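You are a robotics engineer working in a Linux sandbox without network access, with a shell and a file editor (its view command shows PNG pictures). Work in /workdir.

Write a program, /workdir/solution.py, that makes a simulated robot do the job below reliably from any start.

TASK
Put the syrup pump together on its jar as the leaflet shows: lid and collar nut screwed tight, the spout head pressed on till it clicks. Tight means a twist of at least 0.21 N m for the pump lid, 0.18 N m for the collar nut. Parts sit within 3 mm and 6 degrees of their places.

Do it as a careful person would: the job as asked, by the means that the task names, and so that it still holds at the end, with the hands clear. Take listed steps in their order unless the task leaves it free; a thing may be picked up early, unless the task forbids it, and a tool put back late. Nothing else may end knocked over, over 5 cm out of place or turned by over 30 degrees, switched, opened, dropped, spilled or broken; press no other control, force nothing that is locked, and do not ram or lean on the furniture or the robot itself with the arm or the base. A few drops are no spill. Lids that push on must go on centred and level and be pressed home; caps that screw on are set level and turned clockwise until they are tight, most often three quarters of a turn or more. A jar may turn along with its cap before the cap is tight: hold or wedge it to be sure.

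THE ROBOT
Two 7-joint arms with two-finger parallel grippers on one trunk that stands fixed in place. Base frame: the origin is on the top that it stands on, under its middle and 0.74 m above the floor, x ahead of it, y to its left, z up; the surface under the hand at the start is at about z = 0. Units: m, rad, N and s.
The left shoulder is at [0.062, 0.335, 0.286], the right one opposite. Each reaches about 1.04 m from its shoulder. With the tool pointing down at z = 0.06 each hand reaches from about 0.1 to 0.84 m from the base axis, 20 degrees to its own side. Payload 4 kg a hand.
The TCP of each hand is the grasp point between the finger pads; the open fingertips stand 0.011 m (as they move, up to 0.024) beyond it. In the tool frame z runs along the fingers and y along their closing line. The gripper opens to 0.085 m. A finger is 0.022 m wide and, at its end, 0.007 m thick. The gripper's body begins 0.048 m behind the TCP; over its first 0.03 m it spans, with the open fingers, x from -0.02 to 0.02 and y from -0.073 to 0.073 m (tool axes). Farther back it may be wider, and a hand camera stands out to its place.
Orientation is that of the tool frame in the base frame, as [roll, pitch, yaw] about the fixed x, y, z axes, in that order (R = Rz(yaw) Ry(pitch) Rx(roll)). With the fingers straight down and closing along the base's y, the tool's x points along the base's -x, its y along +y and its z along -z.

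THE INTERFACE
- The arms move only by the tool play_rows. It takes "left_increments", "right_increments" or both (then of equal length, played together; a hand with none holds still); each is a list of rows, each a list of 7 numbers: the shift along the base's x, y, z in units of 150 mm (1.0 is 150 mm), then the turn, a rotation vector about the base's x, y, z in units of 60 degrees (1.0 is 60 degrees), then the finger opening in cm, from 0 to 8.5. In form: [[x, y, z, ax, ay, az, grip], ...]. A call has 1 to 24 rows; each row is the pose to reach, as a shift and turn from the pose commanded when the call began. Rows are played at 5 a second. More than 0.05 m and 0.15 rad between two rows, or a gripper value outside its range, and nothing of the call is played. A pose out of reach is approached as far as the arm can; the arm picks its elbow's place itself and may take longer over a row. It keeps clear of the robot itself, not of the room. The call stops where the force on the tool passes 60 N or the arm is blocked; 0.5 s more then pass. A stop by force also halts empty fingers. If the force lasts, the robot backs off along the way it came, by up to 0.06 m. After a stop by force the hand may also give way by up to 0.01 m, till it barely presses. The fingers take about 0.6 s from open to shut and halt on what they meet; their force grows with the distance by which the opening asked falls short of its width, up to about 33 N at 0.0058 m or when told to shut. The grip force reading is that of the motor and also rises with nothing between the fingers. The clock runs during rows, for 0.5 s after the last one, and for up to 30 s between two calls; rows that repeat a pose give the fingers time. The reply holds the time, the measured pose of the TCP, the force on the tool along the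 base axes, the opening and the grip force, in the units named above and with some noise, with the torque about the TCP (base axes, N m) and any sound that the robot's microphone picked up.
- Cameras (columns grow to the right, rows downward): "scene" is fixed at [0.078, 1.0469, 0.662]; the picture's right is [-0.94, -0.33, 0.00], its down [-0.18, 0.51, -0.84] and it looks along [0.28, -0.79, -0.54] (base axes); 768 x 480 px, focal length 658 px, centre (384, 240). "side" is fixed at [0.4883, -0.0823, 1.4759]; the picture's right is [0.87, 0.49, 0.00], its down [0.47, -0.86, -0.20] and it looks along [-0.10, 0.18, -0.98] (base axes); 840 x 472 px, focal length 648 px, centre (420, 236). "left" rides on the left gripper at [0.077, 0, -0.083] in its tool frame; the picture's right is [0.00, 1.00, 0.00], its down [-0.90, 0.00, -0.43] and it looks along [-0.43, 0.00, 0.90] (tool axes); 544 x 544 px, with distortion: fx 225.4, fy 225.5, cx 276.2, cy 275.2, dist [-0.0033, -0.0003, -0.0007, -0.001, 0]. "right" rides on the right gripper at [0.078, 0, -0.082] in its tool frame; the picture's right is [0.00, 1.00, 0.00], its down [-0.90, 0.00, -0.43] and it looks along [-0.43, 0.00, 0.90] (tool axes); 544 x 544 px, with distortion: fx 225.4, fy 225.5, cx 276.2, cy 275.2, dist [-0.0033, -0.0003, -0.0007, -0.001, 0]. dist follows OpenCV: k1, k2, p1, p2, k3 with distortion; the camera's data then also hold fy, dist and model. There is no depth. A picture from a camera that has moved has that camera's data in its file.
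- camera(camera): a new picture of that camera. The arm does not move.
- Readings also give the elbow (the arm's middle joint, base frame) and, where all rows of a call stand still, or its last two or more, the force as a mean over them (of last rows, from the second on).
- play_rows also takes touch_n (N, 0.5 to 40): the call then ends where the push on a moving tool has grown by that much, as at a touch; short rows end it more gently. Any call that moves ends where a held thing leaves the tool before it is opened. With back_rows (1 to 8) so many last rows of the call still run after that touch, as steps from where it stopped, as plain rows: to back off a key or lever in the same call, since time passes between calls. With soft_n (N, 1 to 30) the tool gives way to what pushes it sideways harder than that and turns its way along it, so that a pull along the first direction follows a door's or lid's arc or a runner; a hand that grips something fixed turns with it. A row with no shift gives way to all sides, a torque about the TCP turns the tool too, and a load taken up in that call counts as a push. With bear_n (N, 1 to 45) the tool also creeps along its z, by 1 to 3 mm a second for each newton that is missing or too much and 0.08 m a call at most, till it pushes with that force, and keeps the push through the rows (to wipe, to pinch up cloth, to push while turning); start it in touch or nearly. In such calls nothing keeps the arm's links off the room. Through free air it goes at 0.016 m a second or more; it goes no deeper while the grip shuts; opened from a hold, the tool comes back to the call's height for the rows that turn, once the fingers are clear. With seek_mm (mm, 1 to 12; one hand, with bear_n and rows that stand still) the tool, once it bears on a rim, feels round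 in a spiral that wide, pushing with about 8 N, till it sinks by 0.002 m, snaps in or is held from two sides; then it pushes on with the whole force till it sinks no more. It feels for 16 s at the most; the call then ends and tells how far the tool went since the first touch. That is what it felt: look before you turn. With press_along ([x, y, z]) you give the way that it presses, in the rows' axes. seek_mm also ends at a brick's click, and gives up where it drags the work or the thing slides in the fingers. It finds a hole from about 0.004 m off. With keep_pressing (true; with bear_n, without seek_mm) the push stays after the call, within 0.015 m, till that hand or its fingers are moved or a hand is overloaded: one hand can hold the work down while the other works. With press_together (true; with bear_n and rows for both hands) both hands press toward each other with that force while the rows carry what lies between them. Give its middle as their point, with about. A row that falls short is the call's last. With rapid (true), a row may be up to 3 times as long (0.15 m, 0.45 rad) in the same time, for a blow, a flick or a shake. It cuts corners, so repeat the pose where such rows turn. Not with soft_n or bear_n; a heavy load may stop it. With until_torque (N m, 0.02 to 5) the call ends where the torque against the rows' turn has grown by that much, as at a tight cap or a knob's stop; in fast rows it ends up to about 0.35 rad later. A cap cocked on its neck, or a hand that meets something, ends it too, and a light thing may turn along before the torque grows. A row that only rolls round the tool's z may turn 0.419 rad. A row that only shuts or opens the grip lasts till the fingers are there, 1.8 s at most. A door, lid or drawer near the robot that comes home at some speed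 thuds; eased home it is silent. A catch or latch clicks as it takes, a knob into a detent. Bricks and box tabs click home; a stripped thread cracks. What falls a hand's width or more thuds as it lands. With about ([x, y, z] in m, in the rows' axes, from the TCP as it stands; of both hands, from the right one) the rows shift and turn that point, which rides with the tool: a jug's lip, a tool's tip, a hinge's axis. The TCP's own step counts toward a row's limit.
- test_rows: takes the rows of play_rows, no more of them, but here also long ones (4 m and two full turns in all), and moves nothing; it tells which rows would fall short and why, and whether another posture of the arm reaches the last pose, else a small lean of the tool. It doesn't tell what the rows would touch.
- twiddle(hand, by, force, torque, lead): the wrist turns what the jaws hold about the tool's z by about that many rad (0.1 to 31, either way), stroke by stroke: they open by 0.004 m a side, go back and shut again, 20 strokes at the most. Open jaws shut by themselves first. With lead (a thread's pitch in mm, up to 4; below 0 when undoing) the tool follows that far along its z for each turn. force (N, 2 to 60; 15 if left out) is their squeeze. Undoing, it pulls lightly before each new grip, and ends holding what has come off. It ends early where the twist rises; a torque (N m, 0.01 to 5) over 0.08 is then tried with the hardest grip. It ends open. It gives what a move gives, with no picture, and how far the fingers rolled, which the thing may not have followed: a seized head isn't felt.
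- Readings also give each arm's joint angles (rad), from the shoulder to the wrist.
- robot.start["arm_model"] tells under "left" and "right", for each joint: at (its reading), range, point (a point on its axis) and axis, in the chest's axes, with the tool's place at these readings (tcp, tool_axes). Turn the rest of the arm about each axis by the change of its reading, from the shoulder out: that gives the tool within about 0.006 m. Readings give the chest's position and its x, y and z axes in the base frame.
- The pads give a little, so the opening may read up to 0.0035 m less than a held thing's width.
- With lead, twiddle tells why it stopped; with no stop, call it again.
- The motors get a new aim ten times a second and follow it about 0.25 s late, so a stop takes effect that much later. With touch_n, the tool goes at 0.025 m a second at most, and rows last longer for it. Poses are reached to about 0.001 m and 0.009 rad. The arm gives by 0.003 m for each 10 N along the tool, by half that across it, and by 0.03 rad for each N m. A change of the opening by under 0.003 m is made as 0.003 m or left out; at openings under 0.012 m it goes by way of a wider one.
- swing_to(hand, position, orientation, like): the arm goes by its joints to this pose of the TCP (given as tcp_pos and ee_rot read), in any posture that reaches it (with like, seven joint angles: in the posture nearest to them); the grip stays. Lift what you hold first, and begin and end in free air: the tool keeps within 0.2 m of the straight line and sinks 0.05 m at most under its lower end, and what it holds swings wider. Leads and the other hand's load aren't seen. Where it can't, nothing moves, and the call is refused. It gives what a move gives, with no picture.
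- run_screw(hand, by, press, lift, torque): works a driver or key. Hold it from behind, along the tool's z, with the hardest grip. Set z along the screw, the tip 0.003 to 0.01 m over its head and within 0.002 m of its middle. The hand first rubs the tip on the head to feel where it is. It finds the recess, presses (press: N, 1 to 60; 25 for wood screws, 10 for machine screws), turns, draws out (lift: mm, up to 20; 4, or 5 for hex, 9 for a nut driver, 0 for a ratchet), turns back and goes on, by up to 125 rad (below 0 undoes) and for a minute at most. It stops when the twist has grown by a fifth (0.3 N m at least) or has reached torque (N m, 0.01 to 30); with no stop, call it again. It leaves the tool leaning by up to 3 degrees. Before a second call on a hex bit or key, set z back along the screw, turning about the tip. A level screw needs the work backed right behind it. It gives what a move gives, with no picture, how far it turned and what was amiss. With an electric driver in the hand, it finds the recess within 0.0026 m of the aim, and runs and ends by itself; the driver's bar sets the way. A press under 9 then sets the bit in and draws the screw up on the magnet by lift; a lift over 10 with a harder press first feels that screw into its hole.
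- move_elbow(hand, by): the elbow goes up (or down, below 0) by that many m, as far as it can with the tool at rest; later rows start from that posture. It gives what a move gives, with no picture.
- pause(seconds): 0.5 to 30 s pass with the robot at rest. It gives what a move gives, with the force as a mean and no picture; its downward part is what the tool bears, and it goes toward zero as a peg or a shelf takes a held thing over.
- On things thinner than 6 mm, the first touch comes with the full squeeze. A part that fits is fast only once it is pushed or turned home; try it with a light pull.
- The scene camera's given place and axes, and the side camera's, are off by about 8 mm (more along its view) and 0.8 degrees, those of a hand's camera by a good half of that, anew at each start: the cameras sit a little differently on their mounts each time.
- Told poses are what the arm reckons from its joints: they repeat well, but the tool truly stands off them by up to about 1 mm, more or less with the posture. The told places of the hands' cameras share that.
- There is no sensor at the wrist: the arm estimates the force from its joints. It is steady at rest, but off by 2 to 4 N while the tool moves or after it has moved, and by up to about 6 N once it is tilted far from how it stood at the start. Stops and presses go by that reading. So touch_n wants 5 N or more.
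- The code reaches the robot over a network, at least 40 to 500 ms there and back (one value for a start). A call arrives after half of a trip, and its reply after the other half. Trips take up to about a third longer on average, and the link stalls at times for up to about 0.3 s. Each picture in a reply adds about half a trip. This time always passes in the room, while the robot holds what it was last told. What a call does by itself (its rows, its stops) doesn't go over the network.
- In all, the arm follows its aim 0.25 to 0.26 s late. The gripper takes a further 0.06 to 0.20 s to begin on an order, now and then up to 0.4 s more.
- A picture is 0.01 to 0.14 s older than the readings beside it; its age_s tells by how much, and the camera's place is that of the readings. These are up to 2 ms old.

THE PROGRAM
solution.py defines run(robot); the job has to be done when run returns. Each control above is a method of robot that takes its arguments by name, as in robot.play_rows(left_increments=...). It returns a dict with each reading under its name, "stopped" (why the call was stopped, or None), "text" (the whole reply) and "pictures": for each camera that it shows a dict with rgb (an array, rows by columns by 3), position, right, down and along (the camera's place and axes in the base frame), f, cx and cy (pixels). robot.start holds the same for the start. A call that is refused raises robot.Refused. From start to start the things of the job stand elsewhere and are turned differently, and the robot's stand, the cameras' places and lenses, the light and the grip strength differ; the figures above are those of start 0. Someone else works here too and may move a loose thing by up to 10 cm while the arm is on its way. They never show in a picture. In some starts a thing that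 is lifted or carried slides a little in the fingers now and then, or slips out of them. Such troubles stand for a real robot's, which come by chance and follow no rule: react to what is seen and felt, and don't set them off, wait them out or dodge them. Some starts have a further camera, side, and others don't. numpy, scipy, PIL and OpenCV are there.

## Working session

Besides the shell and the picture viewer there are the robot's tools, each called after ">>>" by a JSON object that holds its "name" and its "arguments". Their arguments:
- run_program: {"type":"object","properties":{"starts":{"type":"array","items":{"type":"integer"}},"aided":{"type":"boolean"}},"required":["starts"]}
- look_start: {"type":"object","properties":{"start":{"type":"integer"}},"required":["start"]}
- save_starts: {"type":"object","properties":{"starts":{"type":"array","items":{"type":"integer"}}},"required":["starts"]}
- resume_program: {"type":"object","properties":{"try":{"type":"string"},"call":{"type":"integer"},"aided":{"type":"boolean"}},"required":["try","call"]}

Start 0 reads:
clock: 0.0
left_tcp_pos: [0.4068, 0.4772, 0.328]
left_ee_rot: [3.14, 0.0, 3.142]
left_ft_force: [0.0, 0.0, 0.0]
left_ft_torque: [0.0, 0.0, 0.0]
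left_gripper_width: 0.0851
left_grip_force: 0.1
left_joint angles: [0.356, 0.211, 0.944, 1.634, -0.171, 1.384, -2.532]
left_elbow: [0.15, 0.305, 0.696]
right_tcp_pos: [0.3761, 0.0, 0.2921]
right_ee_rot: [-3.14, 0.0, 3.14]
right_ft_force: [0.0, 0.0, 0.0]
right_ft_torque: [0.0, 0.0, 0.0]
right_gripper_width: 0.0851
right_grip_force: 0.1
right_joint angles: [0.799, 0.37, -0.007, 1.445, 0.002, 1.326, 2.335]
right_elbow: [0.1701, -0.224, 0.678]
chest position: [0.0, -0.0001, 0.2858]
chest axes: [[1.0, 0.0, 0.0], [0.0, 1.0, 0.0], [0.0, 0.0, 1.0]]
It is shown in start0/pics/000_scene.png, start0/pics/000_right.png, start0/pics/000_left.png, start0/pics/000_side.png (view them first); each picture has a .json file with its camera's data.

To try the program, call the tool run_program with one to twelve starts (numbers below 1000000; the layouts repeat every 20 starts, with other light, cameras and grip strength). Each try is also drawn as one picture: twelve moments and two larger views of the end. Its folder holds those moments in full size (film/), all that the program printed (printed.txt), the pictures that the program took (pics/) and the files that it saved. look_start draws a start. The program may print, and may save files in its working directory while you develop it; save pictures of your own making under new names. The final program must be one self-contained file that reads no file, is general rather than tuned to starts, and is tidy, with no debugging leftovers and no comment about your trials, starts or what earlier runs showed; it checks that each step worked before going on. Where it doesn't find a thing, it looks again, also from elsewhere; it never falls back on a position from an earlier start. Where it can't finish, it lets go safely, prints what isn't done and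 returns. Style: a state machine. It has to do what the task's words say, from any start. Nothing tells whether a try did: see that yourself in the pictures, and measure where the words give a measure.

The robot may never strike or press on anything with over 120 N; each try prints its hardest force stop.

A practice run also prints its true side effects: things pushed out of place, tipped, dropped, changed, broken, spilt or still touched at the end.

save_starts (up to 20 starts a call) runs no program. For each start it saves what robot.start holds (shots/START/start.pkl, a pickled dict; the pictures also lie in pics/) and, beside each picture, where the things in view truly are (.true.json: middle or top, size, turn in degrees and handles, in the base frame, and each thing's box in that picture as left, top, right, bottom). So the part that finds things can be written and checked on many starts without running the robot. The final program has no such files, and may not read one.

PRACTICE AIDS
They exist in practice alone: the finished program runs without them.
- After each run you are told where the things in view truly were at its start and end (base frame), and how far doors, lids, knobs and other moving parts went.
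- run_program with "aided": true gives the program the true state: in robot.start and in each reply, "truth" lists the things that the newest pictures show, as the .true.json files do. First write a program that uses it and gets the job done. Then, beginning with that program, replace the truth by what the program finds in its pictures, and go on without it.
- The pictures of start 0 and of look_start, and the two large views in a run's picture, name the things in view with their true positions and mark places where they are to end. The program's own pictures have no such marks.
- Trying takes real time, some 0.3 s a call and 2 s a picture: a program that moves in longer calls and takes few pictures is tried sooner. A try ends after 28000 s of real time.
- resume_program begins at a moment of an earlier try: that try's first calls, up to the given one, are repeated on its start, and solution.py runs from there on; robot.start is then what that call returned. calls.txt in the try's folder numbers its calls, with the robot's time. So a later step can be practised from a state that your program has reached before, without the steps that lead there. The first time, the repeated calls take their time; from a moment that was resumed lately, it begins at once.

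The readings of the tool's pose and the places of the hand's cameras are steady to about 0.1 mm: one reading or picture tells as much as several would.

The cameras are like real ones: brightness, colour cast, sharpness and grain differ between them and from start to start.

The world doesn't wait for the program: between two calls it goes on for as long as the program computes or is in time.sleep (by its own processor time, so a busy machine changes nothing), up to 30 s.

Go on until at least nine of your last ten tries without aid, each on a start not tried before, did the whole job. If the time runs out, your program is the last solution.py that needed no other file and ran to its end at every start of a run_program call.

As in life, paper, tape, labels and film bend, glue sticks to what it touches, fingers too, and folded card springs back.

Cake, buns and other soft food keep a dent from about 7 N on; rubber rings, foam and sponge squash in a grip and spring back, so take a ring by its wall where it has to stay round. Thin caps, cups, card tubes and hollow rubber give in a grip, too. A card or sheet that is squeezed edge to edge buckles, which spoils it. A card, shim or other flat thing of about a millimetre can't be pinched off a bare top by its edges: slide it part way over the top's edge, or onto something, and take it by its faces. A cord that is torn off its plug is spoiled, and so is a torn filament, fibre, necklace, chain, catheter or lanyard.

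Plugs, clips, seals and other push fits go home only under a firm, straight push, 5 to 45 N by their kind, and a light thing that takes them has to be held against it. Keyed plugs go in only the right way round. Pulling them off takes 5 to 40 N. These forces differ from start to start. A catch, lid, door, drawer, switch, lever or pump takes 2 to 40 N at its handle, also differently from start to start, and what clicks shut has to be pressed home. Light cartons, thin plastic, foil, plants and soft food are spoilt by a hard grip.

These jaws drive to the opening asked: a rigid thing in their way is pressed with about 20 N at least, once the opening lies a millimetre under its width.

```bash
cd /workdir; ls -laR . | head -60; for f in start0/pics/*.json; do echo $f; cat $f; echo; done; nproc; free -g; python3 -V; pip list 2>/dev/null | head -80
```

```text
.:
total 16
drwxr-xr-x  4 agent agent 4096 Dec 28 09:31 .
drwxr-xr-x 22 root  root  4096 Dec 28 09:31 ..
drwxr-xr-x  2 agent agent 4096 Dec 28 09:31 pics
drwxr-xr-x  3 agent agent 4096 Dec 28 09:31 start0

./pics:
total 8
drwxr-xr-x 2 agent agent 4096 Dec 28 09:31 .
drwxr-xr-x 4 agent agent 4096 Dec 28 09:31 ..

./start0:
total 12
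drwxr-xr-x 3 agent agent 4096 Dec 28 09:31 .
drwxr-xr-x 4 agent agent 4096 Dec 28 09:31 ..
drwxr-xr-x 2 agent agent 4096 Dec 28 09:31 pics

./start0/pics:
total 1876
drwxr-xr-x 2 agent agent   4096 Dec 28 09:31 .
drwxr-xr-x 3 agent agent   4096 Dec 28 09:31 ..
-rw-r--r-- 1 agent agent    275 Jan  1  1970 000_left.json
-rw-r--r-- 1 agent agent 403202 Jan  1  1970 000_left.png
-rw-r--r-- 1 agent agent    275 Jan  1  1970 000_right.json
-rw-r--r-- 1 agent agent 415729 Jan  1  1970 000_right.png
-rw-r--r-- 1 agent agent    197 Jan  1  1970 000_scene.json
-rw-r--r-- 1 agent agent 510919 Jan  1  1970 000_scene.png
-rw-r--r-- 1 agent agent    197 Jan  1  1970 000_side.json
-rw-r--r-- 1 agent agent 557905 Jan  1  1970 000_side.png
start0/pics/000_left.json
{"position": [0.3309, 0.4771, 0.4119], "right": [-0.001, 1.0, 0.0027], "down": [0.9025, -0.0002, 0.4308], "along": [0.4308, 0.0029, -0.9025], "f": 225.4, "cx": 276.2, "cy": 275.2, "fy": 225.5, "dist": [-0.0033, -0.0003, -0.0007, -0.001, 0], "model": "radial", "age_s": 0.112}
start0/pics/000_right.json
{"position": [0.2981, -0.0001, 0.3764], "right": [-0.0, 1.0, -0.0006], "down": [0.9029, 0.0003, 0.4299], "along": [0.4299, -0.0005, -0.9029], "f": 225.4, "cx": 276.2, "cy": 275.2, "fy": 225.5, "dist": [-0.0033, -0.0003, -0.0007, -0.001, 0], "model": "radial", "age_s": 0.107}
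start0/pics/000_scene.json
{"position": [0.078, 1.0469, 0.662], "right": [-0.9449, -0.3274, 0.0], "down": [-0.1773, 0.5116, -0.8407], "along": [0.2753, -0.7944, -0.5415], "f": 658.1, "cx": 384.0, "cy": 240.0, "age_s": 0.091}
start0/pics/000_side.json
{"position": [0.4883, -0.0823, 1.4759], "right": [0.8744, 0.4851, 0.0], "down": [0.475, -0.8562, -0.2032], "along": [-0.0986, 0.1777, -0.9791], "f": 648.4, "cx": 420.0, "cy": 236.0, "age_s": 0.092}
2
               total        used        free      shared  buff/cache   available
Mem:               3           0           3           0           0           3
Swap:              0           0           0
Python 3.13.15
```

View /workdir/start0/pics/000_scene.png

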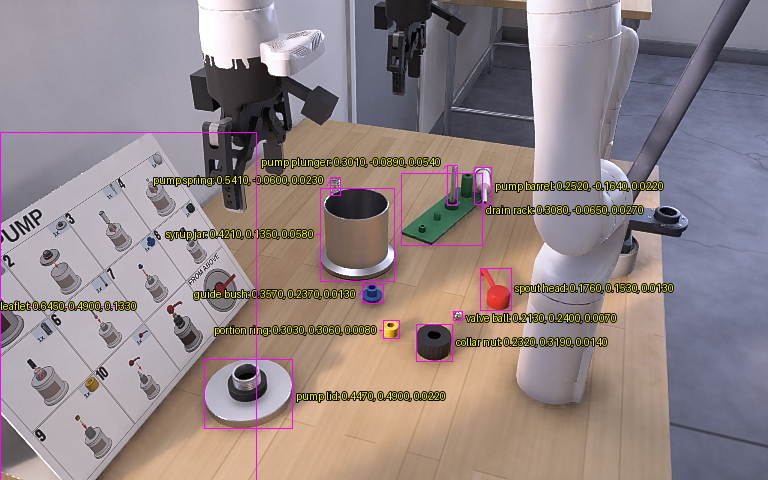

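View /workdir/start0/pics/000_right.png

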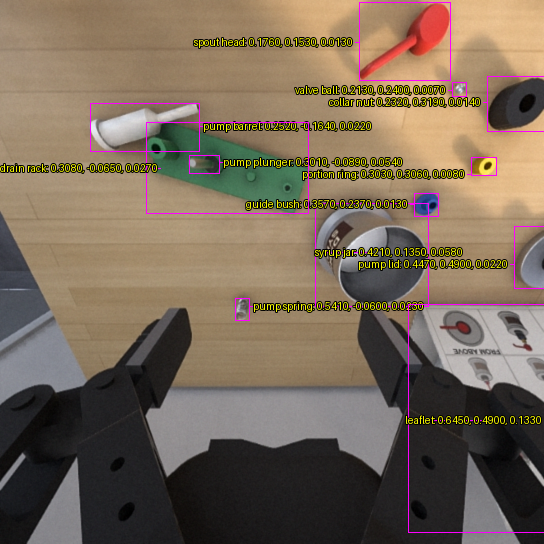

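View /workdir/start0/pics/000_left.png

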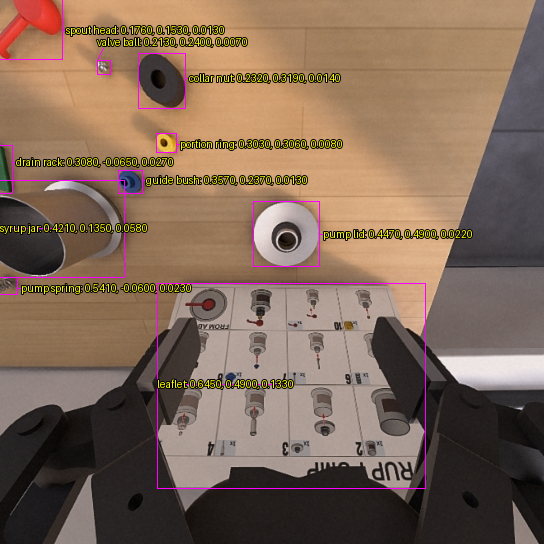

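View /workdir/start0/pics/000_side.png

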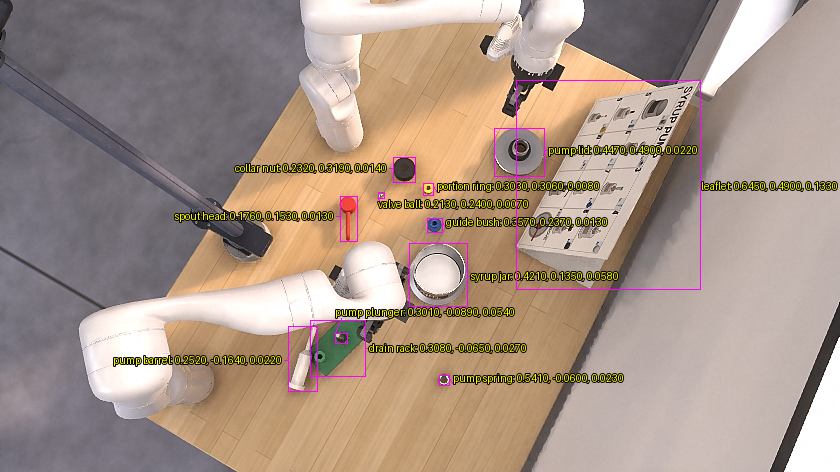

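>>> {"name": "save_starts", "arguments": {"starts": [0,1,2,3,4,5,6,7,8,9,10,11,12,13,14,15,16,17,18,19]}}

```text
shots/0: start.pkl, pics/000_scene.true.json, pics/000_right.true.json, pics/000_left.true.json, pics/000_side.true.json
shots/1: start.pkl, pics/000_scene.true.json, pics/000_right.true.json, pics/000_left.true.json, pics/000_side.true.json
shots/2: start.pkl, pics/000_scene.true.json, pics/000_right.true.json, pics/000_left.true.json, pics/000_side.true.json
shots/3: start.pkl, pics/000_scene.true.json, pics/000_right.true.json, pics/000_left.true.json, pics/000_side.true.json
shots/4: start.pkl, pics/000_scene.true.json, pics/000_right.true.json, pics/000_left.true.json, pics/000_side.true.json
shots/5: start.pkl, pics/000_scene.true.json, pics/000_right.true.json, pics/000_left.true.json, pics/000_side.true.json
shots/6: start.pkl, pics/000_scene.true.json, pics/000_right.true.json, pics/000_left.true.json, pics/000_side.true.json
shots/7: start.pkl, pics/000_scene.true.json, pics/000_right.true.json, pics/000_left.true.json, pics/000_side.true.json
shots/8: start.pkl, pics/000_scene.true.json, pics/000_right.true.json, pics/000_left.true.json, pics/000_side.true.json
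shots/9: start.pkl, pics/000_scene.true.json, pics/000_right.true.json, pics/000_left.true.json, pics/000_side.true.json
shots/10: start.pkl, pics/000_scene.true.json, pics/000_right.true.json, pics/000_left.true.json, pics/000_side.true.json
shots/11: start.pkl, pics/000_scene.true.json, pics/000_right.true.json, pics/000_left.true.json, pics/000_side.true.json
shots/12: start.pkl, pics/000_scene.true.json, pics/000_right.true.json, pics/000_left.true.json, pics/000_side.true.json
shots/13: start.pkl, pics/000_scene.true.json, pics/000_right.true.json, pics/000_left.true.json, pics/000_side.true.json
shots/14: start.pkl, pics/000_scene.true.json, pics/000_right.true.json, pics/000_left.true.json, pics/000_side.true.json
shots/15: start.pkl, pics/000_scene.true.json, pics/000_right.true.json, pics/000_left.true.json, pics/000_side.true.json
shots/16: start.pkl, pics/000_scene.true.json, pics/000_right.true.json, pics/000_left.true.json, pics/000_side.true.json
shots/17: start.pkl, pics/000_scene.true.json, pics/000_right.true.json, pics/000_left.true.json, pics/000_side.true.json
shots/18: start.pkl, pics/000_scene.true.json, pics/000_right.true.json, pics/000_left.true.json, pics/000_side.true.json
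shots/19: start.pkl, pics/000_scene.true.json, pics/000_right.true.json, pics/000_left.true.json, pics/000_side.true.json
```

```bash
cd /workdir; ls shots/0 shots/0/pics; cat shots/0/pics/000_scene.true.json; echo; python3 -c "
import pickle
s=pickle.load(open('shots/0/start.pkl','rb'))
for k,v in s.items():
    if k=='pictures':
        for c,p in v.items(): print(c,{a:(b if a!='rgb' else b.shape) for a,b in p.items()})
    else: print(k,repr(v))
"; python3 -c "
import numpy,scipy,cv2,PIL;print(numpy.__version__,scipy.__version__,cv2.__version__,PIL.__version__)"; python3 -c "import matplotlib"; python3 -c "import torch"; python3 -c "import sklearn"; which gcc g++ cc
```

```text
shots/0:
pics
start.pkl

shots/0/pics:
000_left.json
000_left.png
000_left.true.json
000_right.json
000_right.png
000_right.true.json
000_scene.json
000_scene.png
000_scene.true.json
000_side.json
000_side.png
000_side.true.json
{"time_s": 0.0, "things": [{"name": "syrup jar", "centre": [0.421, 0.135, 0.058], "size": [0.132, 0.132, 0.115], "yaw": -1.0, "tilt": 0, "foot_top_z": [0.0, 0.115], "box": [320, 188, 394, 281]}, {"name": "pump barrel", "centre": [0.252, -0.164, 0.022], "size": [0.036, 0.036, 0.139], "yaw": 13.0, "tilt": 93, "foot_top_z": [0.0, 0.044], "box": [474, 167, 491, 204]}, {"name": "valve ball", "centre": [0.213, 0.24, 0.007], "size": [0.014, 0.014, 0.014], "yaw": -9.0, "tilt": 0, "foot_top_z": [0.0, 0.014], "box": [453, 311, 462, 320]}, {"name": "pump spring", "centre": [0.541, -0.06, 0.023], "size": [0.021, 0.021, 0.045], "yaw": -37.0, "tilt": 0, "foot_top_z": [0.0, 0.045], "box": [330, 177, 340, 195]}, {"name": "pump plunger", "centre": [0.301, -0.089, 0.054], "size": [0.021, 0.021, 0.092], "yaw": -106.0, "tilt": 0, "foot_top_z": [0.008, 0.1], "box": [447, 165, 457, 205]},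 {"name": "guide bush", "centre": [0.357, 0.237, 0.013], "size": [0.034, 0.034, 0.025], "yaw": 88.0, "tilt": 0, "foot_top_z": [0.0, 0.025], "box": [362, 284, 383, 303]}, {"name": "portion ring", "centre": [0.303, 0.306, 0.008], "size": [0.024, 0.024, 0.016], "yaw": -176.0, "tilt": 0, "foot_top_z": [0.0, 0.016], "box": [383, 320, 399, 338]}, {"name": "pump lid", "centre": [0.447, 0.49, 0.022], "size": [0.118, 0.118, 0.043], "yaw": -153.0, "tilt": 0, "foot_top_z": [0.0, 0.043], "box": [204, 359, 292, 428]}, {"name": "collar nut", "centre": [0.232, 0.319, 0.014], "size": [0.052, 0.052, 0.027], "yaw": -176.0, "tilt": 0, "foot_top_z": [0.0, 0.027], "box": [416, 324, 452, 361]}, {"name": "spout head", "centre": [0.176, 0.153, 0.013], "size": [0.102, 0.038, 0.026], "yaw": -60.0, "tilt": 0, "foot_top_z": [0.0, 0.026], "box": [480, 268, 511, 310]}, {"name": "drain rack", "centre": [0.308, -0.065, 0.027], "size": [0.22, 0.07, 0.054], "yaw": -106.0, "tilt": 0, "foot_top_z": [0.0, 0.054], "box": [401, 173, 482, 245]}, {"name": "leaflet", "centre": [0.645, 0.49, 0.133], "size": [0.42, 0.193, 0.265], "yaw": -91.0, "tilt": 0, "foot_top_z": [0.0, 0.265], "box": [0, 132, 256, 480]}]}
stopped None
text 'clock: 0.0\nleft_tcp_pos: [0.4068, 0.4772, 0.328]\nleft_ee_rot: [3.14, 0.0, 3.142]\nleft_ft_force: [0.0, 0.0, 0.0]\nleft_ft_torque: [0.0, 0.0, 0.0]\nleft_gripper_width: 0.0851\nleft_grip_force: 0.1\nleft_joint angles: [0.356, 0.211, 0.944, 1.634, -0.171, 1.384, -2.532]\nleft_elbow: [0.15, 0.305, 0.696]\nright_tcp_pos: [0.3761, 0.0, 0.2921]\nright_ee_rot: [-3.14, 0.0, 3.14]\nright_ft_force: [0.0, 0.0, 0.0]\nright_ft_torque: [0.0, 0.0, 0.0]\nright_gripper_width: 0.0851\nright_grip_force: 0.1\nright_joint angles: [0.799, 0.37, -0.007, 1.445, 0.002, 1.326, 2.335]\nright_elbow: [0.1701, -0.224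, 0.678]\nchest position: [0.0, -0.0001, 0.2858]\nchest axes: [[1.0, 0.0, 0.0], [0.0, 1.0, 0.0], [0.0, 0.0, 1.0]]'
clock 0.0
left_tcp_pos [0.4068, 0.4772, 0.328]
left_ee_rot [3.14, 0.0, 3.142]
left_ft_force [0.0, 0.0, 0.0]
left_ft_torque [0.0, 0.0, 0.0]
left_gripper_width 0.0851
left_grip_force 0.1
left_joint angles [0.356, 0.211, 0.944, 1.634, -0.171, 1.384, -2.532]
left_elbow [0.15, 0.305, 0.696]
right_tcp_pos [0.3761, 0.0, 0.2921]
right_ee_rot [-3.14, 0.0, 3.14]
right_ft_force [0.0, 0.0, 0.0]
right_ft_torque [0.0, 0.0, 0.0]
right_gripper_width 0.0851
right_grip_force 0.1
right_joint angles [0.799, 0.37, -0.007, 1.445, 0.002, 1.326, 2.335]
right_elbow [0.1701, -0.224, 0.678]
chest position [0.0, -0.0001, 0.2858]
chest axes [[1.0, 0.0, 0.0], [0.0, 1.0, 0.0], [0.0, 0.0, 1.0]]
scene {'position': array([0.078 , 1.0469, 0.662 ]), 'right': array([-0.9449, -0.3274,  0.    ]), 'down': array([-0.1773,  0.5116, -0.8407]), 'along': array([ 0.2753, -0.7944, -0.5415]), 'f': 658.1, 'cx': 384.0, 'cy': 240.0, 'age_s': 0.091, 'rgb': (480, 768, 3)}
right {'position': array([ 2.981e-01, -1.000e-04,  3.764e-01]), 'right': array([-0.e+00,  1.e+00, -6.e-04]), 'down': array([9.029e-01, 3.000e-04, 4.299e-01]), 'along': array([ 4.299e-01, -5.000e-04, -9.029e-01]), 'f': 225.4, 'cx': 276.2, 'cy': 275.2, 'fy': 225.5, 'dist': array([-0.0033, -0.0003, -0.0007, -0.001 ,  0.    ]), 'model': 'radial', 'age_s': 0.107, 'rgb': (544, 544, 3)}
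left {'position': array([0.3309, 0.4771, 0.4119]), 'right': array([-0.001 ,  1.    ,  0.0027]), 'down': array([ 9.025e-01, -2.000e-04,  4.308e-01]), 'along': array([ 0.4308,  0.0029, -0.9025]), 'f': 225.4, 'cx': 276.2, 'cy': 275.2, 'fy': 225.5, 'dist': array([-0.0033, -0.0003, -0.0007, -0.001 ,  0.    ]), 'model': 'radial', 'age_s': 0.112, 'rgb': (544, 544, 3)}
side {'position': array([ 0.4883, -0.0823,  1.4759]), 'right': array([0.8744, 0.4851, 0.    ]), 'down': array([ 0.475 , -0.8562, -0.2032]), 'along': array([-0.0986,  0.1777, -0.9791]), 'f': 648.4, 'cx': 420.0, 'cy': 236.0, 'age_s': 0.092, 'rgb': (472, 840, 3)}
arm_model {'left': {'at': [0.35622, 0.21066, 0.94457, 1.63363, -0.17139, 1.38457, -2.53247], 'range': [[-3.05433, 3.05433], [-2.19911, 2.19911], [-3.05433, 3.05433], [0.03491, 2.53073], [-3.05433, 3.05433], [-2.04204, 2.04204], [-3.05433, 3.05433]], 'point': [[0.06, 0.33, -0.1283], [0.0619, 0.335, 0.0], [0.1053, 0.3257, 0.2058], [0.15, 0.3051, 0.4104], [0.3213, 0.4172, 0.3711], [0.4068, 0.4766, 0.3516], [0.407, 0.4769, 0.1842]], 'axis': [[0.0, 0.0, -1.0], [0.3487, 0.9372, 0.0], [0.1959, -0.0729, 0.9779], [-0.5382, 0.8256, 0.1694], [0.8058, 0.563, -0.1836], [-0.5725, 0.8199, 0.0017], [0.0003, 0.0023, -1.0]], 'slides': [False, False, False, False, False, False, False], 'tcp': [0.407, 0.4772, 0.0421], 'tool_axes': [[-1.0, -0.0003, -0.0003], [-0.0003, 1.0, 0.0023], [0.0003, 0.0023, -1.0]]}, 'right': {'at': [0.79936, 0.37088, -0.00646, 1.44583, 0.00262, 1.32593, 2.33455], 'range': [[-3.05433, 3.05433], [-2.19911, 2.19911], [-3.05433, 3.05433], [0.03491, 2.53073], [-3.05433, 3.05433], [-2.04204, 2.04204], [-3.05433, 3.05433]], 'point': [[0.06, -0.33, -0.1283], [0.0639, -0.3337, 0.0], [0.1216, -0.2835, 0.1961], [0.1701, -0.2245, 0.3922], [0.3055, -0.0742, 0.3415],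 [0.3766, 0.0, 0.3157], [0.3763, 0.0, 0.1482]], 'axis': [[0.0, 0.0, 1.0], [-0.7169, 0.6972, 0.0], [-0.2527, -0.2598, -0.932], [-0.721, 0.6929, 0.0023], [-0.6717, -0.6997, 0.2434], [-0.7215, 0.6925, -0.0002], [0.0006, 0.0009, 1.0]], 'slides': [False, False, False, False, False, False, False], 'tcp': [0.3762, -0.0001, 0.0062], 'tool_axes': [[-1.0, 0.0011, 0.0006], [0.0011, 1.0, -0.0009], [-0.0006, -0.0009, -1.0]]}}
2.3.5 1.16.1 4.12.0 12.3.0Traceback (most recent call last):
  File "<string>", line 1, in <module>
    import matplotlib
ModuleNotFoundError: No module named 'matplotlib'
Traceback (most recent call last):
  File "<string>", line 1, in <module>
    import torch
ModuleNotFoundError: No module named 'torch'
Traceback (most recent call last):
  File "<string>", line 1, in <module>
    import sklearn
ModuleNotFoundError: No module named 'sklearn'
which: no gcc in (/usr/local/sbin:/usr/local/bin:/usr/sbin:/usr/bin:/sbin:/bin)
which: no g++ in (/usr/local/sbin:/usr/local/bin:/usr/sbin:/usr/bin:/sbin:/bin)
which: no cc in (/usr/local/sbin:/usr/local/bin:/usr/sbin:/usr/bin:/sbin:/bin)
```

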